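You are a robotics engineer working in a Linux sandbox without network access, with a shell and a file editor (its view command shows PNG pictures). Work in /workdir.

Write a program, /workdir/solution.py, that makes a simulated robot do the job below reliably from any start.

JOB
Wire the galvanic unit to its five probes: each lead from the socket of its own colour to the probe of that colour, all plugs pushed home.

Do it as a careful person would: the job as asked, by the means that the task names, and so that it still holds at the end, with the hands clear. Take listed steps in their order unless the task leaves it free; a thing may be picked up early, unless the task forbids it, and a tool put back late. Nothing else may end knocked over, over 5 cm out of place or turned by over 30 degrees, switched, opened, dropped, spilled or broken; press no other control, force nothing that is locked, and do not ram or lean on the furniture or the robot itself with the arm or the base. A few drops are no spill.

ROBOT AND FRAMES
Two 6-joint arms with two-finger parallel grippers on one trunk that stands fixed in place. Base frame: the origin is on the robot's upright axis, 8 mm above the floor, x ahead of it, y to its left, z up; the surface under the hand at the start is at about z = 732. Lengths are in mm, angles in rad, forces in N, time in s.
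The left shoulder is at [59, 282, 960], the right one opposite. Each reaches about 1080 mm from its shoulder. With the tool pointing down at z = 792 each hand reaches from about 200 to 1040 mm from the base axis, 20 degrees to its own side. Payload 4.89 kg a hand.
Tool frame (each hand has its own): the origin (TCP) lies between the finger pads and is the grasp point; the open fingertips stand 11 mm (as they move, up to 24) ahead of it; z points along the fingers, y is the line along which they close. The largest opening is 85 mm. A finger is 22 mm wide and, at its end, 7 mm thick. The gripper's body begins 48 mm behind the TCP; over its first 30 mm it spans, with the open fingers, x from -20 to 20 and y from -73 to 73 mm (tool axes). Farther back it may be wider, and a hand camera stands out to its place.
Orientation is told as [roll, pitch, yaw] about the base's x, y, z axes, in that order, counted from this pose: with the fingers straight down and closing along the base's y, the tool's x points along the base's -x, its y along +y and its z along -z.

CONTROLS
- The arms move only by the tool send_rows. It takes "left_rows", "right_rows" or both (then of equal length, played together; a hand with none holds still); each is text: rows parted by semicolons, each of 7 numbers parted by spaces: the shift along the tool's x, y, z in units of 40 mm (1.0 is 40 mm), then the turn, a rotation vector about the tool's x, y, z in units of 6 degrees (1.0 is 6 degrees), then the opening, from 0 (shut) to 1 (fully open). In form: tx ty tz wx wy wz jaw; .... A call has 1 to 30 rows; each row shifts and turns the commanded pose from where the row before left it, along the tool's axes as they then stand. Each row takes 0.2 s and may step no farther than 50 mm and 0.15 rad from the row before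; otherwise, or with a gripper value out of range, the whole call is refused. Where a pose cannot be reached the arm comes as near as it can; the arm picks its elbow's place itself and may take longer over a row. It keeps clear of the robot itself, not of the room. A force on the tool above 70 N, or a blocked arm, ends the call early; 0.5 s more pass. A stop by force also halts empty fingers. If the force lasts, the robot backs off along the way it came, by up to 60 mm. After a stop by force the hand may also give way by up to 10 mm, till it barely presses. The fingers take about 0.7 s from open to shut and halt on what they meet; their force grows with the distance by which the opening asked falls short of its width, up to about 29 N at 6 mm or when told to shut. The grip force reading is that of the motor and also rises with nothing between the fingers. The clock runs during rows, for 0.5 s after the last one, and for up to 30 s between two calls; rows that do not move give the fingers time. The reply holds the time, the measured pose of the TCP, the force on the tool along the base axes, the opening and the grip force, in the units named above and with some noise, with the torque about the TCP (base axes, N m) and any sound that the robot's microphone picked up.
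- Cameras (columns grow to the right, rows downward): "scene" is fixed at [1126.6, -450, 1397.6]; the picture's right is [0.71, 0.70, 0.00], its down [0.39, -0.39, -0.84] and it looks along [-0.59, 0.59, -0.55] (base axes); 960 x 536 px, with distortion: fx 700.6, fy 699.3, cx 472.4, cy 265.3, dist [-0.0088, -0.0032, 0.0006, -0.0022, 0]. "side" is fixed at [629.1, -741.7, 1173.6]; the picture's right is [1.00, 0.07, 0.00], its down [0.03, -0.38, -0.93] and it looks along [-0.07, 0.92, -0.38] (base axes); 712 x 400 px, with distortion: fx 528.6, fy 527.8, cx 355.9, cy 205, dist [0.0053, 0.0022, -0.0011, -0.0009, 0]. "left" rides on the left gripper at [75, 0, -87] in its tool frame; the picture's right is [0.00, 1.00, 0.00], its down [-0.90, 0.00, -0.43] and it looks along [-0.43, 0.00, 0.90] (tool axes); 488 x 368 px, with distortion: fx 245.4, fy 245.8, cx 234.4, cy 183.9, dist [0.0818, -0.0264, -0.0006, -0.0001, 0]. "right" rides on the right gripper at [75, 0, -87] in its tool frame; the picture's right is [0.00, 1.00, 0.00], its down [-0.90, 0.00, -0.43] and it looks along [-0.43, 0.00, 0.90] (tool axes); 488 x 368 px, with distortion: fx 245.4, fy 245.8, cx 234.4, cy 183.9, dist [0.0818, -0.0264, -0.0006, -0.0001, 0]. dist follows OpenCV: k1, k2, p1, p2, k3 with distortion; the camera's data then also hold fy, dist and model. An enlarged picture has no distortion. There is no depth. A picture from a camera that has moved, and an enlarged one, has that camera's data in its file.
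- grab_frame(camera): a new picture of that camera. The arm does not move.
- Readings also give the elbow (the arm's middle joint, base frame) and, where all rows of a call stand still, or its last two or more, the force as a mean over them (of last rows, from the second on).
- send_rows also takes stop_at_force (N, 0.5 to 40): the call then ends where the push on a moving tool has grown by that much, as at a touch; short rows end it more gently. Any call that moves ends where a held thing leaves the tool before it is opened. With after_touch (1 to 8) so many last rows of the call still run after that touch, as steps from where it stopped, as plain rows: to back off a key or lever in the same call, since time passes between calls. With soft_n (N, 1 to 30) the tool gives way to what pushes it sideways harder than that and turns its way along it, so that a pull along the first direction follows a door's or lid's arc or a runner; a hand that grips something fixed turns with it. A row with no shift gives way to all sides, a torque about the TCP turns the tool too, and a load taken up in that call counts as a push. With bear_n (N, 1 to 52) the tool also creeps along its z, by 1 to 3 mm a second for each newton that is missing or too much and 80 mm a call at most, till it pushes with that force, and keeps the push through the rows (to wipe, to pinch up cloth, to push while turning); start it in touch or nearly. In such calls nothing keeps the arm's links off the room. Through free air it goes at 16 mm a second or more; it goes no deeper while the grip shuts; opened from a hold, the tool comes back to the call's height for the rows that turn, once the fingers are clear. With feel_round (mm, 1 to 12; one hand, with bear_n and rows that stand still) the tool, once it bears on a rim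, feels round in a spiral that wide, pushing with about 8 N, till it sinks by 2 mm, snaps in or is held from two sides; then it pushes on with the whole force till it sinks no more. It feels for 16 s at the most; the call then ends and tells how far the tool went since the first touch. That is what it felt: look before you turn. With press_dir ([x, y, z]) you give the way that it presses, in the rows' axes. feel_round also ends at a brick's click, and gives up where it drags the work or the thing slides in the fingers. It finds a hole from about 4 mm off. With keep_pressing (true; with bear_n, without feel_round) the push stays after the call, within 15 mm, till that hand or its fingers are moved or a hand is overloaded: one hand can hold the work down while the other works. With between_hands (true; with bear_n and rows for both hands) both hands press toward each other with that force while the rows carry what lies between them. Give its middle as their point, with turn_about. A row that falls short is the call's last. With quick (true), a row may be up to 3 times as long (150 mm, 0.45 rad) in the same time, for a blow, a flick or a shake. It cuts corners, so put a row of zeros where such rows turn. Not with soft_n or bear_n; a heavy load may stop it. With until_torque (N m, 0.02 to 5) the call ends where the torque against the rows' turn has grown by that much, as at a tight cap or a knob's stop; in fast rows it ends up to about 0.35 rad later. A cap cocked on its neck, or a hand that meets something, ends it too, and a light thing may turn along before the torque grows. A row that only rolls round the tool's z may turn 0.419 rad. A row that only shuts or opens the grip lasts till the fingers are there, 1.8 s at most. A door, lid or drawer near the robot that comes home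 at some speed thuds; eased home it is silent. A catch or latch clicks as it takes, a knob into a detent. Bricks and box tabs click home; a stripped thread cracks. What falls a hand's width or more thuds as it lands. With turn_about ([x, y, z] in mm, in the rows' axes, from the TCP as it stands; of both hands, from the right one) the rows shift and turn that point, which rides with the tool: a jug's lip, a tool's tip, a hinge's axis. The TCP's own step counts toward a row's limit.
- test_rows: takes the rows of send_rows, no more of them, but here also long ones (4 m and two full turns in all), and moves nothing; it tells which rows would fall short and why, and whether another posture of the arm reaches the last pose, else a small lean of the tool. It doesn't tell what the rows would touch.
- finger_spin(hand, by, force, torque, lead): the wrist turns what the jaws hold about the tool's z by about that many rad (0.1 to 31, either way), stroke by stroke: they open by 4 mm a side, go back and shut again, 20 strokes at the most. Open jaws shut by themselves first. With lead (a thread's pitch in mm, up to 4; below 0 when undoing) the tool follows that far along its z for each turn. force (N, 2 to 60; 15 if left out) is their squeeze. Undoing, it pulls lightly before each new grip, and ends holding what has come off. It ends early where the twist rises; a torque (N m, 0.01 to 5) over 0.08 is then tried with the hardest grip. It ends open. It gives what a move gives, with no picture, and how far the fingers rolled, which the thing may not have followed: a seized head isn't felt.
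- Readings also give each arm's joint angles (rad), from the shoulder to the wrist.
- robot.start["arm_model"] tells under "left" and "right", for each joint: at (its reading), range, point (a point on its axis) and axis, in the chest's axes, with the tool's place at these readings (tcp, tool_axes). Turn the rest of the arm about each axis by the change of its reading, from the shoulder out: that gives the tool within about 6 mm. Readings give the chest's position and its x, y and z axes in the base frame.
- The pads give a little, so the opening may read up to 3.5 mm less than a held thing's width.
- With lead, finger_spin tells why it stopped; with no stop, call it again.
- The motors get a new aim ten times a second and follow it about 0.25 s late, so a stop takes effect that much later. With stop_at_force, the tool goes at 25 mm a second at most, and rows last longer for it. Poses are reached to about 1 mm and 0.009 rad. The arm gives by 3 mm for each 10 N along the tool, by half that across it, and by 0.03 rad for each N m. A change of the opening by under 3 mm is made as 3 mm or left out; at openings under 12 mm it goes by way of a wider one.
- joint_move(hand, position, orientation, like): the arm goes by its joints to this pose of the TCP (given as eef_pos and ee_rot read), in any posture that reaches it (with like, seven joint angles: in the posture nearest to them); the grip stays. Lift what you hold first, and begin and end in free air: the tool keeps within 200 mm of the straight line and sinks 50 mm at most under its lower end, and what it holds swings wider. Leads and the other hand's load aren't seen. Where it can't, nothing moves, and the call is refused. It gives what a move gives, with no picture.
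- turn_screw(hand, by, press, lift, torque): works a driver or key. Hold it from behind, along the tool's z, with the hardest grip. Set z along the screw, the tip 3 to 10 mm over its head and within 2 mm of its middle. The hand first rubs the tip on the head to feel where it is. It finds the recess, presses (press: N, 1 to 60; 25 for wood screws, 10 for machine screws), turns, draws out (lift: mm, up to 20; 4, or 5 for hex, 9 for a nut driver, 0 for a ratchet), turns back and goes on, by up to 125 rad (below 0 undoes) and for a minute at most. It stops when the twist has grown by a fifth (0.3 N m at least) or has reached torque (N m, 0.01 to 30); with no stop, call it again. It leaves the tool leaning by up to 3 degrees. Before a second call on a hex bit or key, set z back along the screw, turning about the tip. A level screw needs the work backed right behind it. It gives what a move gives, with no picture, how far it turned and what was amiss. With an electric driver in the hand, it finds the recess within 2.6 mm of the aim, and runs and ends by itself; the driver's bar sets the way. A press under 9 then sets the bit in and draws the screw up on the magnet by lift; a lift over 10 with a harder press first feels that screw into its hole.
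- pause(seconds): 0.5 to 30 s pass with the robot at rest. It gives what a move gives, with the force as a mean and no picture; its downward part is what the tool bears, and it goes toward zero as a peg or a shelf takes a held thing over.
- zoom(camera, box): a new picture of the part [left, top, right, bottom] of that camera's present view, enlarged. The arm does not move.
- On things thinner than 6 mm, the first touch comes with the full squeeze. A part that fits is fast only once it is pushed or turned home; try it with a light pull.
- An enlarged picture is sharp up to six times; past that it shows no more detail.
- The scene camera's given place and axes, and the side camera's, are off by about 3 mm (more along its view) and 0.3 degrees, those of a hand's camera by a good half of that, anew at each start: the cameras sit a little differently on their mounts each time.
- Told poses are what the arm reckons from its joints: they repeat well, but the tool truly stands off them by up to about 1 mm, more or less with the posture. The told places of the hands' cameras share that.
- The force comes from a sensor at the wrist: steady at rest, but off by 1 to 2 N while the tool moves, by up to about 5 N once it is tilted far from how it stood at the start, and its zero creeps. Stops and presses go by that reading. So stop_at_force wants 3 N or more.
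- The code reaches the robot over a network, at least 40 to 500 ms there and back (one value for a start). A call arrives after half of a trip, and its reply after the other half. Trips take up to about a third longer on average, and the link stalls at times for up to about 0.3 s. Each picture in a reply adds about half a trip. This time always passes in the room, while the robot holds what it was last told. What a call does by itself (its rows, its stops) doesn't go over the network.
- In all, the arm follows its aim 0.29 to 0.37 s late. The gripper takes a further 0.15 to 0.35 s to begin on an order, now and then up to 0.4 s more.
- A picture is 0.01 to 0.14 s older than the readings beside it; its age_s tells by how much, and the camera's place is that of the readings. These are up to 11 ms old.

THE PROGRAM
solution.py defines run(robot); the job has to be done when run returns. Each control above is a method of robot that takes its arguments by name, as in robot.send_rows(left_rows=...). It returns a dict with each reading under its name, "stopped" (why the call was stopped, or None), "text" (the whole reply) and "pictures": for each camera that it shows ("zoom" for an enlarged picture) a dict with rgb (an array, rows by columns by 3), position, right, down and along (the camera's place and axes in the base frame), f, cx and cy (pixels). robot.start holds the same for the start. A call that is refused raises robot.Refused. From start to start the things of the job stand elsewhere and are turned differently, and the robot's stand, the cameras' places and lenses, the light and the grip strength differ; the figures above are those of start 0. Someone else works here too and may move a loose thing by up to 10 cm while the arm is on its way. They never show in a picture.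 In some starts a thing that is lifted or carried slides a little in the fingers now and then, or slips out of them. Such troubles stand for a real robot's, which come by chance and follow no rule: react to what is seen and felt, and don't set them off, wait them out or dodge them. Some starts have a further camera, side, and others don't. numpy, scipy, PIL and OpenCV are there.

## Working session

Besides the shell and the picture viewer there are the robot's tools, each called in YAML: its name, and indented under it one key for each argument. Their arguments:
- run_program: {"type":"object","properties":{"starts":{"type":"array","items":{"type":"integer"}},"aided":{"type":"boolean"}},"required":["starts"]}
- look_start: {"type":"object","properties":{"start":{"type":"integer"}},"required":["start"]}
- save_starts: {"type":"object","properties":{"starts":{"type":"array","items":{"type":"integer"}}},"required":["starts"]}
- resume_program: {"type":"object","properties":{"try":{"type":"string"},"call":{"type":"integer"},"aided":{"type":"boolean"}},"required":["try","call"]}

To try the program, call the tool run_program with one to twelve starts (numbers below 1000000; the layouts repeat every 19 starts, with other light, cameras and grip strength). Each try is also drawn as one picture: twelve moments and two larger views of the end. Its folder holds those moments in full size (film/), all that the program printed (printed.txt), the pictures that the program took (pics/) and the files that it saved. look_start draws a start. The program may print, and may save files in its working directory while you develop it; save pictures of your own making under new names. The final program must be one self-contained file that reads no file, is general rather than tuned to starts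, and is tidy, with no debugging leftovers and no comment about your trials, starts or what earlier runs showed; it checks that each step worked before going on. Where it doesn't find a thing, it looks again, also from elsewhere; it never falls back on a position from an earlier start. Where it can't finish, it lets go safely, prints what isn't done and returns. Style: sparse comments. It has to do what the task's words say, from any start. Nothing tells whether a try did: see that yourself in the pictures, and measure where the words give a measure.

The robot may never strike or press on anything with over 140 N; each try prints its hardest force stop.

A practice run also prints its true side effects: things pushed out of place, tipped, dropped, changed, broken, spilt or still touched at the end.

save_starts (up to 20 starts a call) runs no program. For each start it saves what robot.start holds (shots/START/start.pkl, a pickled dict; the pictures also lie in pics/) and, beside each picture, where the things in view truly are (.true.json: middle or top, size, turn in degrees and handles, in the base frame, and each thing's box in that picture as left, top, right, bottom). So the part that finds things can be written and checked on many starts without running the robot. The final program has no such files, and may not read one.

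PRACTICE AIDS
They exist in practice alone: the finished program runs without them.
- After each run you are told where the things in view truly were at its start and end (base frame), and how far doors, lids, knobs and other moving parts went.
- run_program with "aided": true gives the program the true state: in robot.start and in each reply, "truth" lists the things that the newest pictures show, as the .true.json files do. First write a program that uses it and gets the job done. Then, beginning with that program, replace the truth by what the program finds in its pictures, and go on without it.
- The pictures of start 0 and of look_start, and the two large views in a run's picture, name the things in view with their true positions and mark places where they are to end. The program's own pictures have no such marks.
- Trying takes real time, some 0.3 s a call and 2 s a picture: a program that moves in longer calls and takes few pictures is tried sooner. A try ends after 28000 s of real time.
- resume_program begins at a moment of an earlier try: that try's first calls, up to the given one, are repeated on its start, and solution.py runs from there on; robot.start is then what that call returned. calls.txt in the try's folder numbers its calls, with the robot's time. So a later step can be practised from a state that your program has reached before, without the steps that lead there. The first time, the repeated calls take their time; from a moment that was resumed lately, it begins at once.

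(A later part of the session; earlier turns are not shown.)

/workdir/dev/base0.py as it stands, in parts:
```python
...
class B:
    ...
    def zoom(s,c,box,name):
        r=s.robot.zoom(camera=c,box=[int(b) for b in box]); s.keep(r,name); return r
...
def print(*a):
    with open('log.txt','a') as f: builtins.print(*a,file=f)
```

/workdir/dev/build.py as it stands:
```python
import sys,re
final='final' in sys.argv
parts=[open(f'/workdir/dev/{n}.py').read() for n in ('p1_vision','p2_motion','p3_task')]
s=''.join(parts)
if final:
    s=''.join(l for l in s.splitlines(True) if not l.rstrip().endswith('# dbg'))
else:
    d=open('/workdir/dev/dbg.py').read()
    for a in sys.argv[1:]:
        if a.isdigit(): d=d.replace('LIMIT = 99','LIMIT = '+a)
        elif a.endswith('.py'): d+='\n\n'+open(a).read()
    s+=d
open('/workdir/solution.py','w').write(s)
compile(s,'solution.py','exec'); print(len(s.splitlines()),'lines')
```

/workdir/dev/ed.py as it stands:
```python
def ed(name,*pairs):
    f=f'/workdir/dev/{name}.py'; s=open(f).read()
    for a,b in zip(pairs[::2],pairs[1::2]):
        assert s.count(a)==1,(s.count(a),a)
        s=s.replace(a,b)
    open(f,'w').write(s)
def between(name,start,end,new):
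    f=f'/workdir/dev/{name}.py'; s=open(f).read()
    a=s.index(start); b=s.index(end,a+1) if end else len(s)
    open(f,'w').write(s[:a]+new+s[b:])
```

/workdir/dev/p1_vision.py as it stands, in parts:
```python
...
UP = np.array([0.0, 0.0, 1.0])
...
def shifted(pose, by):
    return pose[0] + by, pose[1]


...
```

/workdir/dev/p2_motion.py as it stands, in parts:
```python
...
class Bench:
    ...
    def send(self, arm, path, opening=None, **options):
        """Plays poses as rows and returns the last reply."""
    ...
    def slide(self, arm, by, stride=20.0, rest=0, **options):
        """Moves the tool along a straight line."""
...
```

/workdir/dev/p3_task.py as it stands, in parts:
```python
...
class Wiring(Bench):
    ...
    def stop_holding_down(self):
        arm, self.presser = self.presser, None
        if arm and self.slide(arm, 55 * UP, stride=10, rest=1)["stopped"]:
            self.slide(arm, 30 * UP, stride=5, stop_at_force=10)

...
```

View /workdir/runs/024_start138/film.png

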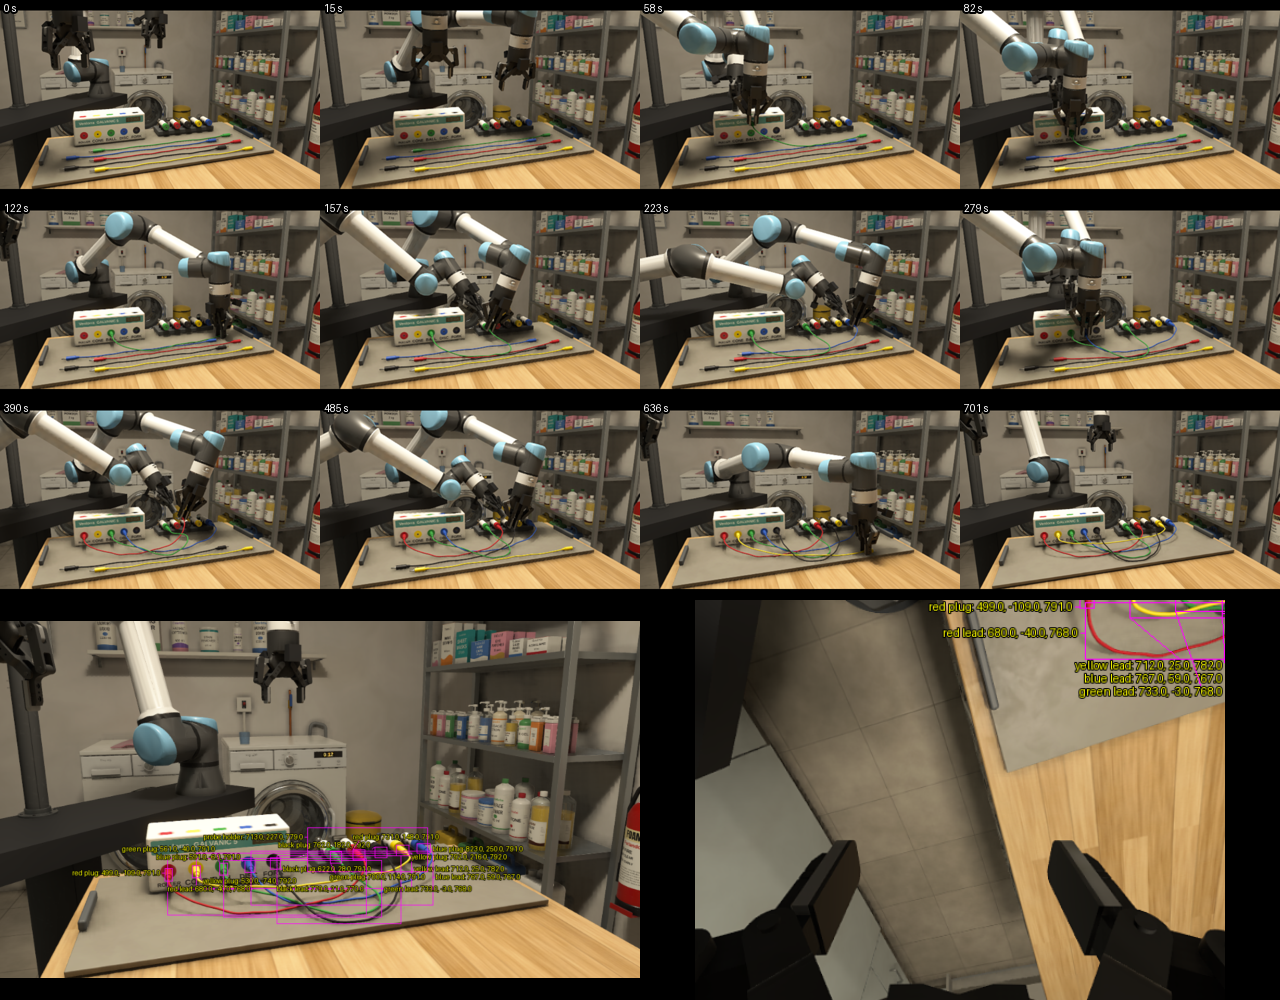

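```bash
cd /workdir; cat > solution.py <<'E'
import numpy as np
def run(robot):
    r = robot.start
    print(r.get("text"))
    robot.grab_frame(camera="left")
    robot.zoom(camera="scene", box=[300, 120, 560, 330])
    for _ in range(2):
        r = robot.pause(seconds=0.5)
        print(r["clock"], r["left_eef_pos"], r["left_ee_rot"], r["left_ft_force"], r["left_opening"], r["left_gripper_force"])
E
```

```text
(no output)
```

resume_program:
  try: "024_start138"
  call: 67

```text
start 138: the program ran to its end; ended at 104 s after 4 calls; force stops 1, the hardest at 70 N; side effects: galvanic unit is still touched; picture: runs/025_start138/film.png
truly, at the start (base frame, mm): yellow lead middle [821.0, -21.0, 754.0]; yellow plug middle [658.0, -202.0, 758.0], turned -43.0 degrees; yellow plug middle [985.0, 160.0, 758.0], turned 138.0 degrees; black lead middle [743.0, -58.0, 754.0]; black plug middle [581.0, -240.0, 758.0], turned 161.0 degrees; black plug middle [908.0, 122.0, 758.0], turned -49.0 degrees; red lead middle [772.0, 23.0, 754.0]; red plug middle [610.0, -159.0, 758.0], turned 138.0 degrees; red plug middle [938.0, 203.0, 758.0], turned -43.0 degrees; blue lead middle [694.0, -14.0, 754.0]; blue plug middle [531.0, -195.0, 758.0], turned -43.0 degrees; blue plug middle [858.0, 167.0, 758.0], turned 138.0 degrees; green lead middle [723.0, 68.0, 754.0]; green plug middle [561.0, -114.0, 758.0], turned 161.0 degrees; green plug middle [888.0, 248.0, 758.0], turned -49.0 degrees; galvanic unit middle [512.0, 3.0, 803.0], turned 48.0 degrees
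truly, at the end (base frame, mm): yellow lead middle [821.0, -21.0, 754.0]; yellow plug middle [658.0, -202.0, 758.0], turned -43.0 degrees; yellow plug middle [985.0, 160.0, 758.0], turned 138.0 degrees; black lead middle [743.0, -58.0, 754.0]; black plug middle [581.0, -240.0, 758.0], turned -54.0 degrees; black plug middle [908.0, 122.0, 758.0], turned -60.0 degrees; red lead middle [772.0, 23.0, 754.0]; red plug middle [610.0, -159.0, 758.0], turned 138.0 degrees; red plug middle [938.0, 203.0, 758.0], turned -43.0 degrees; blue lead middle [694.0, -14.0, 754.0]; blue plug middle [532.0, -196.0, 758.0], turned -52.0 degrees; blue plug middle [859.0, 166.0, 758.0], turned 152.0 degrees; green lead middle [735.0, 41.0, 762.0]; green plug middle [560.0, -41.0, 792.0], turned -132.0 degrees; green plug middle [878.0, 234.0, 758.0], turned -36.0 degrees; galvanic unit middle [512.0, 3.0, 803.0], turned 48.0 degrees
clock: 102.0
left_eef_pos: [462.9, -11.1, 878.4]
left_ee_rot: [-0.393, 0.0, 0.572]
left_ft_force: [-0.1, -1.3, 2.4]
left_ft_torque: [0.15, -0.02, 0.01]
left_opening: 0.0
left_gripper_force: 0.0
left_joint angles: [0.515, 0.312, 0.0, 2.117, 2.78, 1.393, 1.117]
left_elbow: [170.1, 349.8, 1364.0]
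right_eef_pos: [600.1, -69.1, 862.6]
right_ee_rot: [-0.087, 0.094, -0.744]
right_ft_force: [-0.1, -0.4, 0.1]
right_ft_torque: [0.04, -0.01, -0.01]
right_opening: 22.8
right_gripper_force: 0.1
right_joint angles: [0.351, 0.557, 0.0, 1.569, 2.005, 1.527, 1.087]
right_elbow: [267.9, -335.8, 1321.0]
left joints allow a turn about the tool's z of: [4.189, -1.92]
chest position: [-0.0, -0.1, 960.0]
chest axes: [[1.0, 0.0, 0.0], [0.0, 1.0, 0.0], [0.0, 0.0, 1.0]]
stops so far: 1, the hardest at 70 N
stopped in row 2 (left hand): the force on the tool passed its limit at 70 N (the readings are from after the stop); the commanded pose is now the measured one
103.3 [462.7, -10.9, 878.4] [-0.393, 0.0, 0.572] [0.3, -1.8, 1.0] 0.0 0.1
104.4 [462.7, -10.9, 878.4] [-0.393, 0.0, 0.572] [0.3, -1.9, 1.2] 0.0 0.1
```

resume_program:
  try: "024_start138"
  call: 66

```text
start 138: the program ran to its end; ended at 104 s after 4 calls; force stops 0; side effects: galvanic unit is still touched; picture: runs/026_start138/film.png
truly, at the start (base frame, mm): yellow lead middle [821.0, -21.0, 754.0]; yellow plug middle [658.0, -202.0, 758.0], turned -43.0 degrees; yellow plug middle [985.0, 160.0, 758.0], turned 138.0 degrees; black lead middle [743.0, -58.0, 754.0]; black plug middle [581.0, -240.0, 758.0], turned 161.0 degrees; black plug middle [908.0, 122.0, 758.0], turned -49.0 degrees; red lead middle [772.0, 23.0, 754.0]; red plug middle [610.0, -159.0, 758.0], turned 138.0 degrees; red plug middle [938.0, 203.0, 758.0], turned -43.0 degrees; blue lead middle [694.0, -14.0, 754.0]; blue plug middle [531.0, -195.0, 758.0], turned -43.0 degrees; blue plug middle [858.0, 167.0, 758.0], turned 138.0 degrees; green lead middle [723.0, 68.0, 754.0]; green plug middle [561.0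, -114.0, 758.0], turned 161.0 degrees; green plug middle [888.0, 248.0, 758.0], turned -49.0 degrees; galvanic unit middle [512.0, 3.0, 803.0], turned 48.0 degrees
truly, at the end (base frame, mm): yellow lead middle [821.0, -21.0, 754.0]; yellow plug middle [658.0, -202.0, 758.0], turned -43.0 degrees; yellow plug middle [986.0, 160.0, 758.0], turned 138.0 degrees; black lead middle [743.0, -58.0, 754.0]; black plug middle [581.0, -240.0, 758.0], turned -53.0 degrees; black plug middle [908.0, 122.0, 758.0], turned -69.0 degrees; red lead middle [772.0, 23.0, 754.0]; red plug middle [610.0, -159.0, 758.0], turned 138.0 degrees; red plug middle [938.0, 203.0, 758.0], turned -43.0 degrees; blue lead middle [694.0, -14.0, 754.0]; blue plug middle [532.0, -196.0, 758.0], turned -51.0 degrees; blue plug middle [859.0, 166.0, 758.0], turned 151.0 degrees; green lead middle [735.0, 41.0, 762.0]; green plug middle [560.0, -41.0, 792.0], turned -132.0 degrees; green plug middle [878.0, 234.0, 758.0], turned -36.0 degrees; galvanic unit middle [512.0, 3.0, 803.0], turned 48.0 degrees
clock: 101.1
left_eef_pos: [461.2, -10.4, 878.0]
left_ee_rot: [-0.393, 0.0, 0.572]
left_ft_force: [-13.6, 9.8, 38.4]
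left_still pressing with: 40
left_ft_torque: [0.31, 0.07, 0.01]
left_opening: 0.0
left_gripper_force: 20.8
left_joint angles: [0.515, 0.312, 0.0, 2.119, 2.782, 1.391, 1.119]
left_elbow: [170.1, 349.8, 1364.0]
right_eef_pos: [599.5, -69.0, 863.4]
right_ee_rot: [-0.086, 0.093, -0.744]
right_ft_force: [-0.5, -0.4, 0.0]
right_ft_torque: [0.06, -0.06, 0.0]
right_opening: 22.8
right_gripper_force: 0.1
right_joint angles: [0.349, 0.555, 0.0, 1.571, 2.005, 1.527, 1.086]
right_elbow: [267.9, -336.8, 1321.0]
right joints allow a turn about the tool's z of: [1.92, -4.014]
chest position: [-0.8, 0.3, 959.8]
chest axes: [[1.0, 0.0, 0.0009], [0.0, 1.0, -0.0003], [-0.0009, 0.0003, 1.0]]
102.4 [461.2, -10.4, 878.0] [-0.393, 0.0, 0.572] [-15.2, 11.1, 40.7] 0.0 21.1
103.5 [461.2, -10.4, 878.0] [-0.393, 0.0, 0.572] [-16.1, 11.8, 41.9] 0.0 20.7
```

```bash
cd /workdir; cat > solution.py <<'E'
import numpy as np
from scipy.spatial.transform import Rotation
def show(r):
    print(r["clock"], r["left_eef_pos"], r["left_ee_rot"], r["left_ft_force"], r["left_opening"], r["left_gripper_force"], r.get("left_still pressing with"), r.get("stopped"))
def run(robot):
    r = robot.start
    show(r)
    axes = Rotation.from_euler("xyz", r["left_ee_rot"]).as_matrix() @ np.diag([-1.0, 1, -1])
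    for dz in (0.5, 2, 2, 2, 2, 2, 2, 2, 2, 2, 2):
        step = axes.T @ np.array([0, 0, dz]) / 40
        show(robot.send_rows(left_rows="%.5f %.5f %.5f 0 0 0 0" % tuple(step)))
E
grep -h -B3 -E " - [lr] 7 .* w 0.00" runs/022_start1*/log.txt | grep -o "P \[.*\]" | tr -d 'P[]' | python3 -c "
import sys,numpy as np
a=np.array([[float(x) for x in l.split()] for l in sys.stdin]); s=np.hypot(a[:,0],a[:,1]); print(len(a), np.percentile(s,[10,50,90,99,100]), np.percentile(a[:,2],[0,10,50,90,100]))"
```

```text
238 [ 6.76535206  9.4265553  13.05411812 20.17174195 20.42841159] [37.9 39.3 46.  48.6 49.4]
```

resume_program:
  try: "024_start138"
  call: 66

```text
start 138: the program ran to its end; ended at 111 s after 11 calls; force stops 0; side effects: none; picture: runs/027_start138/film.png
truly, at the start (base frame, mm): yellow lead middle [821.0, -21.0, 754.0]; yellow plug middle [658.0, -202.0, 758.0], turned -43.0 degrees; yellow plug middle [985.0, 160.0, 758.0], turned 138.0 degrees; black lead middle [743.0, -58.0, 754.0]; black plug middle [581.0, -240.0, 758.0], turned 161.0 degrees; black plug middle [908.0, 122.0, 758.0], turned -49.0 degrees; red lead middle [772.0, 23.0, 754.0]; red plug middle [610.0, -159.0, 758.0], turned 138.0 degrees; red plug middle [938.0, 203.0, 758.0], turned -43.0 degrees; blue lead middle [694.0, -14.0, 754.0]; blue plug middle [531.0, -195.0, 758.0], turned -43.0 degrees; blue plug middle [858.0, 167.0, 758.0], turned 138.0 degrees; green lead middle [723.0, 68.0, 754.0]; green plug middle [561.0, -114.0, 758.0], turned 161.0 degrees; green plug middle [888.0, 248.0, 758.0], turned -49.0 degrees; galvanic unit middle [512.0, 3.0, 803.0], turned 48.0 degrees
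truly, at the end (base frame, mm): yellow lead middle [821.0, -21.0, 754.0]; yellow plug middle [658.0, -202.0, 758.0], turned -43.0 degrees; yellow plug middle [985.0, 160.0, 758.0], turned 138.0 degrees; black lead middle [743.0, -58.0, 754.0]; black plug middle [581.0, -240.0, 758.0], turned -50.0 degrees; black plug middle [908.0, 122.0, 758.0], turned -71.0 degrees; red lead middle [772.0, 23.0, 754.0]; red plug middle [610.0, -159.0, 758.0], turned 138.0 degrees; red plug middle [938.0, 203.0, 758.0], turned -43.0 degrees; blue lead middle [694.0, -14.0, 754.0]; blue plug middle [532.0, -196.0, 758.0], turned -52.0 degrees; blue plug middle [859.0, 166.0, 758.0], turned 150.0 degrees; green lead middle [736.0, 41.0, 761.0]; green plug middle [560.0, -41.0, 792.0], turned -132.0 degrees; green plug middle [878.0, 234.0, 758.0], turned -36.0 degrees; galvanic unit middle [512.0, 3.0, 803.0], turned 48.0 degrees
101.1 [461.2, -10.4, 878.0] [-0.393, 0.0, 0.572] [-13.6, 9.8, 38.4] 0.0 20.8 40 None
102.0 [462.4, -10.9, 878.1] [-0.393, -0.002, 0.574] [-9.4, 9.7, 39.4] 0.0 20.3 None None
102.9 [462.4, -10.8, 878.1] [-0.391, 0.0, 0.574] [-9.8, 9.4, 36.6] 0.0 20.7 None None
103.7 [462.3, -10.8, 878.1] [-0.389, 0.0, 0.574] [-8.5, 8.2, 30.6] 0.0 20.9 None None
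104.6 [462.4, -10.9, 878.2] [-0.384, 0.0, 0.574] [-8.9, 9.4, 26.3] 0.0 20.3 None None
105.5 [462.4, -10.9, 878.2] [-0.386, 0.0, 0.574] [-6.8, 6.6, 21.5] 0.0 21.0 None None
106.4 [462.7, -11.4, 878.3] [-0.382, 0.0, 0.575] [-5.5, 6.3, 17.4] 0.0 21.4 None None
107.2 [462.9, -11.6, 878.3] [-0.382, 0.0, 0.575] [-4.9, 4.8, 12.7] 0.0 21.1 None None
108.1 [463.4, -12.4, 878.3] [-0.382, 0.0, 0.575] [-2.6, 2.7, 8.3] 0.0 21.2 None None
109.0 [463.7, -12.8, 878.3] [-0.382, 0.0, 0.575] [-1.3, 0.5, 3.8] 0.0 20.7 None None
109.8 [463.6, -12.7, 879.0] [-0.384, 0.0, 0.574] [0.1, -1.1, -0.5] 0.0 21.1 None None
110.7 [464.2, -13.8, 881.2] [-0.384, 0.0, 0.574] [-0.3, -1.2, -0.6] 0.0 21.4 None None
```

```bash
cd /workdir; cat > solution.py <<'E'
import numpy as np
from scipy.spatial.transform import Rotation
def show(r):
    print(r["clock"], r["left_eef_pos"], r["left_ee_rot"], r["left_ft_force"], r["left_opening"], r["left_gripper_force"], r.get("left_still pressing with"), r.get("stopped"))
def run(robot):
    r = robot.start
    axes = Rotation.from_euler("xyz", r["left_ee_rot"]).as_matrix() @ np.diag([-1.0, 1, -1])
    rows = "; ".join("%.5f %.5f %.5f 0 0 0 0" % tuple(axes.T @ np.array([0, 0, dz]) / 40) for dz in [55 / 6] * 6 + [0])
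    show(robot.send_rows(left_rows=rows))
E
```

```text
(no output)
```

resume_program:
  try: "024_start138"
  call: 66

```text
start 138: the program ran to its end; ended at 102 s after 1 calls; force stops 1, the hardest at 70 N; side effects: galvanic unit is still touched; picture: runs/028_start138/film.png
truly, at the start (base frame, mm): yellow lead middle [821.0, -21.0, 754.0]; yellow plug middle [658.0, -202.0, 758.0], turned -43.0 degrees; yellow plug middle [985.0, 160.0, 758.0], turned 138.0 degrees; black lead middle [743.0, -58.0, 754.0]; black plug middle [581.0, -240.0, 758.0], turned 161.0 degrees; black plug middle [908.0, 122.0, 758.0], turned -49.0 degrees; red lead middle [772.0, 23.0, 754.0]; red plug middle [610.0, -159.0, 758.0], turned 138.0 degrees; red plug middle [938.0, 203.0, 758.0], turned -43.0 degrees; blue lead middle [694.0, -14.0, 754.0]; blue plug middle [531.0, -195.0, 758.0], turned -43.0 degrees; blue plug middle [858.0, 167.0, 758.0], turned 138.0 degrees; green lead middle [723.0, 68.0, 754.0]; green plug middle [561.0, -114.0, 758.0], turned 161.0 degrees; green plug middle [888.0, 248.0, 758.0], turned -49.0 degrees; galvanic unit middle [512.0, 3.0, 803.0], turned 48.0 degrees
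truly, at the end (base frame, mm): yellow lead middle [821.0, -21.0, 754.0]; yellow plug middle [658.0, -202.0, 758.0], turned -43.0 degrees; yellow plug middle [986.0, 160.0, 758.0], turned 138.0 degrees; black lead middle [743.0, -58.0, 754.0]; black plug middle [581.0, -240.0, 758.0], turned -55.0 degrees; black plug middle [908.0, 122.0, 758.0], turned -61.0 degrees; red lead middle [772.0, 23.0, 754.0]; red plug middle [610.0, -159.0, 758.0], turned 138.0 degrees; red plug middle [938.0, 203.0, 758.0], turned -43.0 degrees; blue lead middle [694.0, -14.0, 754.0]; blue plug middle [532.0, -196.0, 758.0], turned -52.0 degrees; blue plug middle [859.0, 166.0, 758.0], turned 152.0 degrees; green lead middle [735.0, 41.0, 762.0]; green plug middle [560.0, -41.0, 792.0], turned -131.0 degrees; green plug middle [878.0, 234.0, 758.0], turned -36.0 degrees; galvanic unit middle [512.0, 3.0, 803.0], turned 48.0 degrees
102.0 [462.9, -11.1, 878.5] [-0.393, 0.0, 0.572] [-0.1, -1.3, 2.4] 0.0 0.1 None stopped in row 2 (left hand): the force on the tool passed its limit at 70 N (the readings are from after the stop); the commanded pose is now the measured one
```

```bash
cd /workdir; sed -i 's|\[55 / 6\] \* 6 + \[0\]|np.diff(0.4 * np.arange(13) ** 2)|' solution.py; grep -n diff solution.py
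```

```text
8:    rows = "; ".join("%.5f %.5f %.5f 0 0 0 0" % tuple(axes.T @ np.array([0, 0, dz]) / 40) for dz in np.diff(0.4 * np.arange(13) ** 2))
```

resume_program:
  try: "024_start138"
  call: 66

```text
start 138: the program ran to its end; ended at 104 s after 1 calls; force stops 0; side effects: none; picture: runs/029_start138/film.png
truly, at the start (base frame, mm): yellow lead middle [821.0, -21.0, 754.0]; yellow plug middle [658.0, -202.0, 758.0], turned -43.0 degrees; yellow plug middle [985.0, 160.0, 758.0], turned 138.0 degrees; black lead middle [743.0, -58.0, 754.0]; black plug middle [581.0, -240.0, 758.0], turned 161.0 degrees; black plug middle [908.0, 122.0, 758.0], turned -49.0 degrees; red lead middle [772.0, 23.0, 754.0]; red plug middle [610.0, -159.0, 758.0], turned 138.0 degrees; red plug middle [938.0, 203.0, 758.0], turned -43.0 degrees; blue lead middle [694.0, -14.0, 754.0]; blue plug middle [531.0, -195.0, 758.0], turned -43.0 degrees; blue plug middle [858.0, 167.0, 758.0], turned 138.0 degrees; green lead middle [723.0, 68.0, 754.0]; green plug middle [561.0, -114.0, 758.0], turned 161.0 degrees; green plug middle [888.0, 248.0, 758.0], turned -49.0 degrees; galvanic unit middle [512.0, 3.0, 803.0], turned 48.0 degrees
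truly, at the end (base frame, mm): yellow lead middle [821.0, -21.0, 754.0]; yellow plug middle [658.0, -202.0, 758.0], turned -43.0 degrees; yellow plug middle [985.0, 160.0, 758.0], turned 138.0 degrees; black lead middle [743.0, -58.0, 754.0]; black plug middle [581.0, -240.0, 758.0], turned -54.0 degrees; black plug middle [908.0, 122.0, 758.0], turned -62.0 degrees; red lead middle [772.0, 23.0, 754.0]; red plug middle [610.0, -159.0, 758.0], turned 138.0 degrees; red plug middle [938.0, 203.0, 758.0], turned -43.0 degrees; blue lead middle [694.0, -14.0, 754.0]; blue plug middle [532.0, -196.0, 758.0], turned -51.0 degrees; blue plug middle [859.0, 166.0, 758.0], turned 151.0 degrees; green lead middle [735.0, 41.0, 762.0]; green plug middle [560.0, -41.0, 792.0], turned -132.0 degrees; green plug middle [878.0, 234.0, 758.0], turned -36.0 degrees; galvanic unit middle [512.0, 3.0, 803.0], turned 48.0 degrees
104.2 [463.7, -12.9, 918.8] [-0.384, 0.0, 0.574] [0.5, -1.4, -0.2] 0.0 20.4 None None
```

```bash
cd /workdir/dev; cat > /tmp/e.py <<'E'
from ed import *
ed('p3_task',
'''        arm, self.presser = self.presser, None
        if arm and self.slide(arm, 55 * UP, stride=10, rest=1)["stopped"]:
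''','''        """Lifts the pressing hand, slowly while it still bears."""
        arm, self.presser = self.presser, None
        if arm and self.send(arm, [shifted(arm.aim, min(0.4 * k * k, 58) * UP) for k in range(1, 14)])["stopped"]:
''')
E
PYTHONPATH=. python3 /tmp/e.py; cd ..; python3 dev/build.py final; python3 dev/lint.py; cp solution.py dev/final_v2.py; grep -c -E "\bD\.|dbg|open\(" solution.py
```

```text
1504 lines
unused globals {'run'}
unused members set()
unknown self. set()
long []
0
```

run_program:
  starts: [127,138,150,151,152,153,154,155,156,157,164,165]

```text
start 127: the program ran to its end; ended at 805 s after 446 calls; force stops 0; side effects: none; picture: runs/030_start127/film.png
truly, at the start (base frame, mm): yellow lead middle [823.0, -8.0, 759.0]; yellow plug middle [670.0, -198.0, 763.0], turned -40.0 degrees; yellow plug middle [977.0, 181.0, 763.0], turned 142.0 degrees; black lead middle [747.0, -49.0, 759.0]; black plug middle [595.0, -240.0, 763.0], turned 164.0 degrees; black plug middle [902.0, 139.0, 763.0], turned -46.0 degrees; red lead middle [772.0, 33.0, 759.0]; red plug middle [621.0, -158.0, 763.0], turned 142.0 degrees; red plug middle [927.0, 222.0, 763.0], turned -40.0 degrees; blue lead middle [696.0, -8.0, 759.0]; blue plug middle [543.0, -198.0, 763.0], turned -40.0 degrees; blue plug middle [850.0, 181.0, 763.0], turned 142.0 degrees; green lead middle [721.0, 75.0, 759.0]; green plug middle [569.0, -116.0, 763.0], turned 164.0 degrees; green plug middle [876.0, 264.0, 763.0], turned -46.0 degrees; galvanic unit middle [513.0, -2.0, 808.0], turned 51.0 degrees
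truly, at the end (base frame, mm): yellow lead middle [715.0, 30.0, 787.0]; yellow plug middle [535.0, -77.0, 797.0], turned 52.0 degrees; yellow plug middle [782.0, 227.0, 796.0], turned 44.0 degrees; black lead middle [781.0, 34.0, 776.0]; black plug middle [622.0, 30.0, 797.0], turned 52.0 degrees; black plug middle [753.0, 192.0, 797.0], turned 50.0 degrees; red lead middle [684.0, -34.0, 773.0]; red plug middle [506.0, -113.0, 796.0], turned 55.0 degrees; red plug middle [724.0, 156.0, 796.0], turned 50.0 degrees; blue lead middle [763.0, 68.0, 772.0]; blue plug middle [593.0, -6.0, 796.0], turned 53.0 degrees; blue plug middle [811.0, 263.0, 796.0], turned 48.0 degrees; green lead middle [720.0, 6.0, 784.0]; green plug middle [564.0, -42.0, 796.0], turned -131.0 degrees; green plug middle [695.0, 120.0, 797.0], turned 51.0 degrees; probe holder middle [701.0, 233.0, 784.0], turned 51.0 degrees
All plugs are home.

start 138: the program ran to its end; ended at 717 s after 433 calls; force stops 0; side effects: none; picture: runs/030_start138/film.png
truly, at the start (base frame, mm): yellow lead middle [821.0, -21.0, 754.0]; yellow plug middle [658.0, -202.0, 758.0], turned -43.0 degrees; yellow plug middle [985.0, 160.0, 758.0], turned 138.0 degrees; black lead middle [743.0, -58.0, 754.0]; black plug middle [581.0, -240.0, 758.0], turned 161.0 degrees; black plug middle [908.0, 122.0, 758.0], turned -49.0 degrees; red lead middle [772.0, 23.0, 754.0]; red plug middle [610.0, -159.0, 758.0], turned 138.0 degrees; red plug middle [938.0, 203.0, 758.0], turned -43.0 degrees; blue lead middle [694.0, -14.0, 754.0]; blue plug middle [531.0, -195.0, 758.0], turned -43.0 degrees; blue plug middle [858.0, 167.0, 758.0], turned 138.0 degrees; green lead middle [723.0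, 68.0, 754.0]; green plug middle [561.0, -114.0, 758.0], turned 161.0 degrees; green plug middle [888.0, 248.0, 758.0], turned -49.0 degrees; galvanic unit middle [512.0, 3.0, 803.0], turned 48.0 degrees
truly, at the end (base frame, mm): yellow lead middle [712.0, 25.0, 782.0]; yellow plug middle [530.0, -74.0, 792.0], turned -132.0 degrees; yellow plug middle [792.0, 216.0, 792.0], turned 47.0 degrees; black lead middle [779.0, 21.0, 770.0]; black plug middle [622.0, 28.0, 791.0], turned 49.0 degrees; black plug middle [762.0, 182.0, 792.0], turned 47.0 degrees; red lead middle [681.0, -40.0, 768.0]; red plug middle [499.0, -109.0, 791.0], turned -139.0 degrees; red plug middle [731.0, 148.0, 791.0], turned 47.0 degrees; blue lead middle [767.0, 59.0, 767.0]; blue plug middle [591.0, -6.0, 791.0], turned 50.0 degrees; blue plug middle [823.0, 250.0, 791.0], turned 46.0 degrees; green lead middle [733.0, -3.0, 768.0]; green plug middle [561.0, -40.0, 791.0], turned -133.0 degrees; green plug middle [700.0, 114.0, 791.0], turned 47.0 degrees; probe holder middle [713.0, 227.0, 779.0], turned 48.0 degrees
All plugs are home.

start 150: the program ran to its end; ended at 809 s after 432 calls; force stops 0; side effects: none; picture: runs/030_start150/film.png
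truly, at the start (base frame, mm): yellow lead middle [853.0, 90.0, 757.0]; yellow plug middle [709.0, -106.0, 761.0], turned -37.0 degrees; yellow plug middle [999.0, 286.0, 761.0], turned 144.0 degrees; black lead middle [779.0, 46.0, 757.0]; black plug middle [635.0, -151.0, 761.0], turned 167.0 degrees; black plug middle [926.0, 241.0, 761.0], turned -43.0 degrees; red lead middle [800.0, 129.0, 757.0]; red plug middle [657.0, -68.0, 761.0], turned 144.0 degrees; red plug middle [948.0, 324.0, 761.0], turned -37.0 degrees; blue lead middle [726.0, 85.0, 757.0]; blue plug middle [581.0, -112.0, 761.0], turned -37.0 degrees; blue plug middle [872.0, 281.0, 761.0], turned 144.0 degrees; green lead middle [747.0, 169.0, 757.0]; green plug middle [603.0, -28.0, 761.0], turned 167.0 degrees; green plug middle [894.0, 364.0, 761.0], turned -43.0 degrees; probe holder middle [721.0, 325.0, 782.0], turned 53.0 degrees
truly, at the end (base frame, mm): yellow lead middle [740.0, 126.0, 785.0]; yellow plug middle [569.0, 9.0, 795.0], turned -131.0 degrees; yellow plug middle [802.0, 324.0, 795.0], turned 54.0 degrees; black lead middle [807.0, 128.0, 773.0]; black plug middle [650.0, 120.0, 795.0], turned 54.0 degrees; black plug middle [774.0, 287.0, 795.0], turned 52.0 degrees; red lead middle [716.0, 57.0, 771.0]; red plug middle [541.0, -28.0, 795.0], turned 58.0 degrees; red plug middle [747.0, 250.0, 795.0], turned 53.0 degrees; blue lead middle [791.0, 165.0, 770.0]; blue plug middle [623.0, 83.0, 795.0], turned 55.0 degrees; blue plug middle [829.0, 361.0, 795.0], turned 51.0 degrees; green lead middle [764.0, 99.0, 772.0]; green plug middle [596.0, 46.0, 795.0], turned -128.0 degrees; green plug middle [720.0, 213.0, 795.0], turned 53.0 degrees; galvanic unit middle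 [544.0, 84.0, 806.0], turned 54.0 degrees
All plugs are home.

start 151: the program ran to its end; ended at 918 s after 485 calls; force stops 0; side effects: none; picture: runs/030_start151/film.png
truly, at the start (base frame, mm): yellow lead middle [832.0, 50.0, 761.0]; yellow plug middle [671.0, -133.0, 764.0], turned -42.0 degrees; yellow plug middle [994.0, 233.0, 764.0], turned 139.0 degrees; black lead middle [755.0, 12.0, 761.0]; black plug middle [594.0, -172.0, 764.0], turned 162.0 degrees; black plug middle [917.0, 194.0, 764.0], turned -48.0 degrees; red lead middle [783.0, 94.0, 761.0]; red plug middle [623.0, -91.0, 764.0], turned 139.0 degrees; red plug middle [946.0, 275.0, 764.0], turned -42.0 degrees; blue lead middle [705.0, 56.0, 761.0]; blue plug middle [544.0, -127.0, 764.0], turned -42.0 degrees; blue plug middle [867.0, 238.0, 764.0], turned 139.0 degrees; green lead middle [733.0, 138.0, 761.0]; green plug middle [573.0, -46.0, 764.0], turned 162.0 degrees; green plug middle [896.0, 319.0, 764.0], turned -48.0 degrees; galvanic unit middle [523.0, 70.0, 810.0], turned 49.0 degrees
truly, at the end (base frame, mm): yellow lead middle [722.0, 95.0, 788.0]; yellow plug middle [541.0, -6.0, 798.0], turned -135.0 degrees; yellow plug middle [801.0, 288.0, 798.0], turned 47.0 degrees; black lead middle [789.0, 92.0, 777.0]; black plug middle [633.0, 97.0, 798.0], turned 49.0 degrees; black plug middle [770.0, 253.0, 798.0], turned 48.0 degrees; red lead middle [692.0, 30.0, 774.0]; red plug middle [511.0, -41.0, 798.0], turned 53.0 degrees; red plug middle [740.0, 219.0, 798.0], turned 48.0 degrees; blue lead middle [776.0, 130.0, 774.0]; blue plug middle [602.0, 63.0, 798.0], turned 51.0 degrees; blue plug middle [831.0, 322.0, 798.0], turned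 46.0 degrees; green lead middle [743.0, 66.0, 775.0]; green plug middle [572.0, 28.0, 798.0], turned -136.0 degrees; green plug middle [709.0, 185.0, 798.0], turned 48.0 degrees; galvanic unit middle [523.0, 71.0, 810.0], turned 49.0 degrees
All plugs are home.

start 152: the program ran to its end; ended at 753 s after 453 calls; force stops 0; side effects: none; picture: runs/030_start152/film.png
truly, at the start (base frame, mm): yellow lead middle [799.0, -3.0, 752.0]; yellow plug middle [624.0, -173.0, 756.0], turned -47.0 degrees; yellow plug middle [976.0, 166.0, 756.0], turned 134.0 degrees; black lead middle [719.0, -35.0, 752.0]; black plug middle [544.0, -205.0, 756.0], turned 157.0 degrees; black plug middle [896.0, 133.0, 756.0], turned -53.0 degrees; red lead middle [754.0, 44.0, 752.0]; red plug middle [580.0, -126.0, 756.0], turned 135.0 degrees; red plug middle [931.0, 212.0, 756.0], turned -47.0 degrees; blue lead middle [673.0, 13.0, 752.0]; blue plug middle [498.0, -157.0, 756.0], turned -47.0 degrees; blue plug middle [849.0, 182.0, 756.0], turned 134.0 degrees; green lead middle [708.0, 92.0, 752.0]; green plug middle [533.0, -78.0, 756.0], turned 157.0 degrees; green plug middle [885.0, 260.0, 756.0], turned -53.0 degrees; probe holder middle [708.0, 251.0, 777.0], turned 44.0 degrees
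truly, at the end (base frame, mm): yellow lead middle [694.0, 51.0, 780.0]; yellow plug middle [505.0, -36.0, 790.0], turned -137.0 degrees; yellow plug middle [787.0, 236.0, 790.0], turned 43.0 degrees; black lead middle [760.0, 42.0, 769.0]; black plug middle [604.0, 60.0, 790.0], turned 45.0 degrees; black plug middle [754.0, 204.0, 790.0], turned 43.0 degrees; red lead middle [658.0, -12.0, 766.0]; red plug middle [472.0, -68.0, 790.0], turned 48.0 degrees; red plug middle [721.0, 172.0, 790.0], turned 43.0 degrees; blue lead middle [751.0, 81.0, 766.0]; blue plug middle [571.0, 28.0, 790.0], turned 45.0 degrees; blue plug middle [820.0, 268.0, 790.0], turned 42.0 degrees; green lead middle [712.0, 20.0, 767.0]; green plug middle [538.0, -4.0, 790.0], turned -138.0 degrees; green plug middle [688.0, 141.0, 790.0], turned 43.0 degrees; galvanic unit middle [493.0, 42.0, 802.0], turned 44.0 degrees
All plugs are home.

start 153: the program ran to its end; ended at 797 s after 461 calls; force stops 0; side effects: none; picture: runs/030_start153/film.png
truly, at the start (base frame, mm): yellow lead middle [822.0, -38.0, 749.0]; yellow plug middle [652.0, -213.0, 752.0], turned -45.0 degrees; yellow plug middle [993.0, 136.0, 752.0], turned 136.0 degrees; black lead middle [743.0, -72.0, 749.0]; black plug middle [573.0, -247.0, 752.0], turned 159.0 degrees; black plug middle [914.0, 101.0, 752.0], turned -51.0 degrees; red lead middle [775.0, 8.0, 749.0]; red plug middle [606.0, -168.0, 752.0], turned 136.0 degrees; red plug middle [947.0, 181.0, 752.0], turned -45.0 degrees; blue lead middle [695.0, -26.0, 749.0]; blue plug middle [525.0, -201.0, 752.0], turned -45.0 degrees; blue plug middle [866.0, 148.0, 752.0], turned 136.0 degrees; green lead middle [728.0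, 54.0, 749.0]; green plug middle [558.0, -121.0, 752.0], turned 159.0 degrees; green plug middle [899.0, 228.0, 752.0], turned -51.0 degrees; probe holder middle [723.0, 213.0, 773.0], turned 46.0 degrees
truly, at the end (base frame, mm): yellow lead middle [714.0, 13.0, 777.0]; yellow plug middle [529.0, -80.0, 786.0], turned -136.0 degrees; yellow plug middle [802.0, 201.0, 787.0], turned 46.0 degrees; black lead middle [782.0, 6.0, 765.0]; black plug middle [625.0, 19.0, 786.0], turned 46.0 degrees; black plug middle [770.0, 168.0, 786.0], turned 45.0 degrees; red lead middle [681.0, -51.0, 762.0]; red plug middle [496.0, -113.0, 786.0], turned 50.0 degrees; red plug middle [738.0, 135.0, 786.0], turned 45.0 degrees; blue lead middle [771.0, 44.0, 762.0]; blue plug middle [593.0, -14.0, 786.0], turned 47.0 degrees; blue plug middle [835.0, 234.0, 786.0], turned 44.0 degrees; green lead middle [734.0, -17.0, 763.0]; green plug middle [561.0, -47.0, 786.0], turned -136.0 degrees; green plug middle [706.0, 102.0, 786.0], turned 45.0 degrees; galvanic unit middle [514.0, -2.0, 798.0], turned 46.0 degrees
All plugs are home.

start 154: the program ran to its end; ended at 850 s after 485 calls; force stops 0; side effects: none; picture: runs/030_start154/film.png
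truly, at the start (base frame, mm): yellow lead middle [807.0, 136.0, 751.0]; yellow plug middle [989.0, -26.0, 755.0], turned 48.0 degrees; yellow plug middle [626.0, 299.0, 755.0], turned -131.0 degrees; black lead middle [845.0, 58.0, 751.0]; black plug middle [1027.0, -104.0, 755.0], turned -109.0 degrees; black plug middle [664.0, 222.0, 755.0], turned 41.0 degrees; red lead middle [763.0, 87.0, 751.0]; red plug middle [946.0, -74.0, 755.0], turned -131.0 degrees; red plug middle [583.0, 252.0, 755.0], turned 47.0 degrees; blue lead middle [801.0, 9.0, 751.0]; blue plug middle [983.0, -154.0, 755.0], turned 48.0 degrees; blue plug middle [620.0, 172.0, 755.0], turned -131.0 degrees; green lead middle [719.0, 38.0, 751.0]; green plug middle [902.0, -124.0, 755.0], turned -109.0 degrees; green plug middle [539.0, 202.0, 755.0], turned 41.0 degrees; probe holder middle [561.0, 26.0, 776.0], turned 138.0 degrees
truly, at the end (base frame, mm): yellow lead middle [765.0, 27.0, 781.0]; yellow plug middle [863.0, -156.0, 789.0], turned 139.0 degrees; yellow plug middle [572.0, 105.0, 789.0], turned 138.0 degrees; black lead middle [763.0, 96.0, 765.0]; black plug middle [760.0, -64.0, 789.0], turned 139.0 degrees; black plug middle [606.0, 75.0, 789.0], turned -18.0 degrees; red lead middle [828.0, -6.0, 765.0]; red plug middle [897.0, -187.0, 789.0], turned -44.0 degrees; red plug middle [640.0, 44.0, 789.0], turned 137.0 degrees; blue lead middle [727.0, 81.0, 764.0]; blue plug middle [795.0, -95.0, 789.0], turned 139.0 degrees; blue plug middle [537.0, 136.0, 789.0], turned 120.0 degrees; green lead middle [790.0, 48.0, 766.0]; green plug middle [829.0, -126.0, 789.0], turned 142.0 degrees; green plug middle [674.0, 13.0, 789.0], turned 136.0 degrees; probe holder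 middle [561.0, 25.0, 776.0], turned 138.0 degrees
All plugs are home.

start 155: the program ran to its end; ended at 808 s after 456 calls; force stops 0; side effects: none; picture: runs/030_start155/film.png
truly, at the start (base frame, mm): yellow lead middle [844.0, -53.0, 747.0]; yellow plug middle [673.0, -227.0, 750.0], turned -45.0 degrees; yellow plug middle [1016.0, 120.0, 750.0], turned 136.0 degrees; black lead middle [764.0, -87.0, 747.0]; black plug middle [594.0, -261.0, 750.0], turned 158.0 degrees; black plug middle [937.0, 86.0, 750.0], turned -51.0 degrees; red lead middle [797.0, -7.0, 747.0]; red plug middle [627.0, -182.0, 750.0], turned 136.0 degrees; red plug middle [970.0, 165.0, 750.0], turned -45.0 degrees; blue lead middle [717.0, -40.0, 747.0]; blue plug middle [546.0, -214.0, 750.0], turned -45.0 degrees; blue plug middle [889.0, 133.0, 750.0], turned 136.0 degrees; green lead middle [750.0, 40.0, 747.0]; green plug middle [579.0, -135.0, 750.0], turned 158.0 degrees; green plug middle [922.0, 212.0, 750.0], turned -51.0 degrees; galvanic unit middle [536.0, -16.0, 796.0], turned 45.0 degrees
truly, at the end (base frame, mm): yellow lead middle [737.0, -3.0, 774.0]; yellow plug middle [550.0, -93.0, 784.0], turned -136.0 degrees; yellow plug middle [825.0, 185.0, 784.0], turned 45.0 degrees; black lead middle [803.0, -9.0, 763.0]; black plug middle [647.0, 5.0, 784.0], turned 46.0 degrees; black plug middle [793.0, 153.0, 784.0], turned 44.0 degrees; red lead middle [702.0, -66.0, 760.0]; red plug middle [518.0, -126.0, 784.0], turned 50.0 degrees; red plug middle [761.0, 120.0, 784.0], turned 44.0 degrees; blue lead middle [792.0, 29.0, 760.0]; blue plug middle [615.0, -28.0, 784.0], turned 47.0 degrees; blue plug middle [858.0, 218.0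, 784.0], turned 44.0 degrees; green lead middle [756.0, -31.0, 761.0]; green plug middle [582.0, -61.0, 784.0], turned -137.0 degrees; green plug middle [729.0, 87.0, 784.0], turned 45.0 degrees; galvanic unit middle [536.0, -16.0, 796.0], turned 45.0 degrees
All plugs are home.

start 156: the program ran to its end; ended at 783 s after 436 calls; force stops 0; side effects: none; picture: runs/030_start156/film.png
truly, at the start (base frame, mm): yellow lead middle [803.0, 57.0, 764.0]; yellow plug middle [631.0, -116.0, 768.0], turned -46.0 degrees; yellow plug middle [976.0, 230.0, 768.0], turned 136.0 degrees; black lead middle [723.0, 24.0, 764.0]; black plug middle [551.0, -150.0, 768.0], turned 158.0 degrees; black plug middle [896.0, 196.0, 768.0], turned -52.0 degrees; red lead middle [756.0, 104.0, 764.0]; red plug middle [585.0, -70.0, 768.0], turned 136.0 degrees; red plug middle [930.0, 275.0, 768.0], turned -46.0 degrees; blue lead middle [676.0, 71.0, 764.0]; blue plug middle [504.0, -102.0, 768.0], turned -46.0 degrees; blue plug middle [849.0, 243.0, 768.0], turned 136.0 degrees; green lead middle [709.0, 151.0, 764.0]; green plug middle [538.0, -23.0, 768.0], turned 158.0 degrees; green plug middle [883.0, 322.0, 768.0], turned -52.0 degrees; probe holder middle [706.0, 309.0, 789.0], turned 45.0 degrees
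truly, at the end (base frame, mm): yellow lead middle [696.0, 109.0, 792.0]; yellow plug middle [509.0, 19.0, 802.0], turned -136.0 degrees; yellow plug middle [786.0, 296.0, 802.0], turned 44.0 degrees; black lead middle [762.0, 102.0, 780.0]; black plug middle [606.0, 116.0, 802.0], turned 47.0 degrees; black plug middle [753.0, 264.0, 802.0], turned 42.0 degrees; red lead middle [661.0, 46.0, 778.0]; red plug middle [476.0, -14.0, 802.0], turned 52.0 degrees; red plug middle [720.0, 231.0, 802.0], turned 44.0 degrees; blue lead middle [752.0, 141.0, 777.0]; blue plug middle [574.0, 84.0, 802.0], turned 48.0 degrees; blue plug middle [818.0, 329.0, 802.0], turned 39.0 degrees; green lead middle [715.0, 80.0, 778.0]; green plug middle [541.0, 51.0, 802.0], turned -137.0 degrees; green plug middle [688.0, 199.0, 802.0], turned 44.0 degrees; galvanic unit middle [495.0, 97.0, 813.0], turned 45.0 degrees
All plugs are home.

start 157: the program ran to its end; ended at 831 s after 440 calls; force stops 0; side effects: none; picture: runs/030_start157/film.png
truly, at the start (base frame, mm): yellow lead middle [821.0, -21.0, 763.0]; yellow plug middle [658.0, -202.0, 767.0], turned -43.0 degrees; yellow plug middle [985.0, 160.0, 767.0], turned 138.0 degrees; black lead middle [743.0, -58.0, 763.0]; black plug middle [581.0, -240.0, 767.0], turned 161.0 degrees; black plug middle [908.0, 122.0, 767.0], turned -49.0 degrees; red lead middle [772.0, 23.0, 763.0]; red plug middle [610.0, -159.0, 767.0], turned 138.0 degrees; red plug middle [938.0, 203.0, 767.0], turned -43.0 degrees; blue lead middle [694.0, -14.0, 763.0]; blue plug middle [531.0, -195.0, 767.0], turned -43.0 degrees; blue plug middle [858.0, 167.0, 767.0], turned 138.0 degrees; green lead middle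 [723.0, 68.0, 763.0]; green plug middle [561.0, -114.0, 767.0], turned 161.0 degrees; green plug middle [888.0, 248.0, 767.0], turned -49.0 degrees; galvanic unit middle [512.0, 3.0, 812.0], turned 48.0 degrees
truly, at the end (base frame, mm): yellow lead middle [712.0, 25.0, 791.0]; yellow plug middle [530.0, -74.0, 801.0], turned -135.0 degrees; yellow plug middle [792.0, 217.0, 801.0], turned 48.0 degrees; black lead middle [779.0, 21.0, 780.0]; black plug middle [622.0, 28.0, 801.0], turned 49.0 degrees; black plug middle [762.0, 183.0, 801.0], turned 47.0 degrees; red lead middle [681.0, -40.0, 777.0]; red plug middle [499.0, -108.0, 801.0], turned 164.0 degrees; red plug middle [731.0, 148.0, 801.0], turned 47.0 degrees; blue lead middle [767.0, 59.0, 777.0]; blue plug middle [591.0, -6.0, 801.0], turned 49.0 degrees; blue plug middle [823.0, 251.0, 801.0], turned 46.0 degrees; green lead middle [733.0, -4.0, 778.0]; green plug middle [560.0, -40.0, 801.0], turned -134.0 degrees; green plug middle [700.0, 115.0, 801.0], turned 47.0 degrees; probe holder middle [713.0, 227.0, 788.0], turned 48.0 degrees
All plugs are home.

start 164: the program ran to its end; ended at 895 s after 527 calls; force stops 0; side effects: none; picture: runs/030_start164/film.png
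truly, at the start (base frame, mm): yellow lead middle [898.0, -57.0, 748.0]; yellow plug middle [741.0, -244.0, 752.0], turned -41.0 degrees; yellow plug middle [1055.0, 130.0, 752.0], turned 141.0 degrees; black lead middle [821.0, -97.0, 748.0]; black plug middle [665.0, -285.0, 752.0], turned 163.0 degrees; black plug middle [979.0, 89.0, 752.0], turned -47.0 degrees; red lead middle [848.0, -14.0, 748.0]; red plug middle [692.0, -203.0, 752.0], turned 141.0 degrees; red plug middle [1006.0, 171.0, 752.0], turned -41.0 degrees; blue lead middle [771.0, -54.0, 748.0]; blue plug middle [614.0, -242.0, 752.0], turned -41.0 degrees; blue plug middle [928.0, 132.0, 752.0], turned 141.0 degrees; green lead middle [797.0, 28.0, 748.0]; green plug middle [641.0, -160.0, 752.0], turned 163.0 degrees; green plug middle [955.0, 214.0, 752.0], turned -47.0 degrees; galvanic unit middle [588.0, -45.0, 798.0], turned 50.0 degrees
truly, at the end (base frame, mm): yellow lead middle [786.0, -13.0, 779.0]; yellow plug middle [609.0, -121.0, 786.0], turned -130.0 degrees; yellow plug middle [861.0, 179.0, 786.0], turned -131.0 degrees; black lead middle [855.0, -11.0, 762.0]; black plug middle [697.0, -15.0, 786.0], turned -131.0 degrees; black plug middle [831.0, 144.0, 786.0], turned -129.0 degrees; red lead middle [758.0, -81.0, 762.0]; red plug middle [579.0, -156.0, 786.0], turned -144.0 degrees; red plug middle [801.0, 109.0, 786.0], turned 49.0 degrees; blue lead middle [840.0, 22.0, 762.0]; blue plug middle [668.0, -50.0, 786.0], turned 58.0 degrees; blue plug middle [890.0, 214.0, 786.0], turned 40.0 degrees; green lead middle [809.0, -41.0, 763.0]; green plug middle [638.0, -86.0, 786.0], turned -131.0 degrees; green plug middle [772.0, 74.0, 786.0], turned 49.0 degrees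; galvanic unit middle [589.0, -44.0, 798.0], turned 50.0 degrees
All plugs are home.

start 165: the program ran to its end; ended at 750 s after 430 calls; force stops 0; side effects: none; picture: runs/030_start165/film.png
truly, at the start (base frame, mm): yellow lead middle [823.0, -8.0, 756.0]; yellow plug middle [670.0, -198.0, 760.0], turned -40.0 degrees; yellow plug middle [977.0, 181.0, 760.0], turned 142.0 degrees; black lead middle [747.0, -49.0, 756.0]; black plug middle [595.0, -240.0, 760.0], turned 164.0 degrees; black plug middle [902.0, 139.0, 760.0], turned -46.0 degrees; red lead middle [772.0, 33.0, 756.0]; red plug middle [621.0, -158.0, 760.0], turned 142.0 degrees; red plug middle [927.0, 222.0, 760.0], turned -40.0 degrees; blue lead middle [696.0, -8.0, 756.0]; blue plug middle [543.0, -198.0, 760.0], turned -40.0 degrees; blue plug middle [850.0, 181.0, 760.0], turned 142.0 degrees; green lead middle [721.0, 75.0, 756.0]; green plug middle [569.0, -116.0, 760.0], turned 164.0 degrees; green plug middle [876.0, 264.0, 760.0], turned -46.0 degrees; galvanic unit middle [513.0, -2.0, 805.0], turned 51.0 degrees
truly, at the end (base frame, mm): yellow lead middle [712.0, 31.0, 784.0]; yellow plug middle [535.0, -77.0, 794.0], turned 59.0 degrees; yellow plug middle [782.0, 228.0, 794.0], turned 50.0 degrees; black lead middle [779.0, 32.0, 772.0]; black plug middle [622.0, 30.0, 794.0], turned 52.0 degrees; black plug middle [753.0, 192.0, 794.0], turned 50.0 degrees; red lead middle [684.0, -35.0, 770.0]; red plug middle [506.0, -113.0, 794.0], turned 54.0 degrees; red plug middle [724.0, 156.0, 794.0], turned 50.0 degrees; blue lead middle [765.0, 69.0, 770.0]; blue plug middle [593.0, -6.0, 794.0], turned 52.0 degrees; blue plug middle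 [810.0, 263.0, 794.0], turned 49.0 degrees; green lead middle [734.0, 4.0, 771.0]; green plug middle [564.0, -42.0, 794.0], turned -131.0 degrees; green plug middle [695.0, 120.0, 794.0], turned 50.0 degrees; probe holder middle [701.0, 233.0, 781.0], turned 51.0 degrees
All plugs are home.
```

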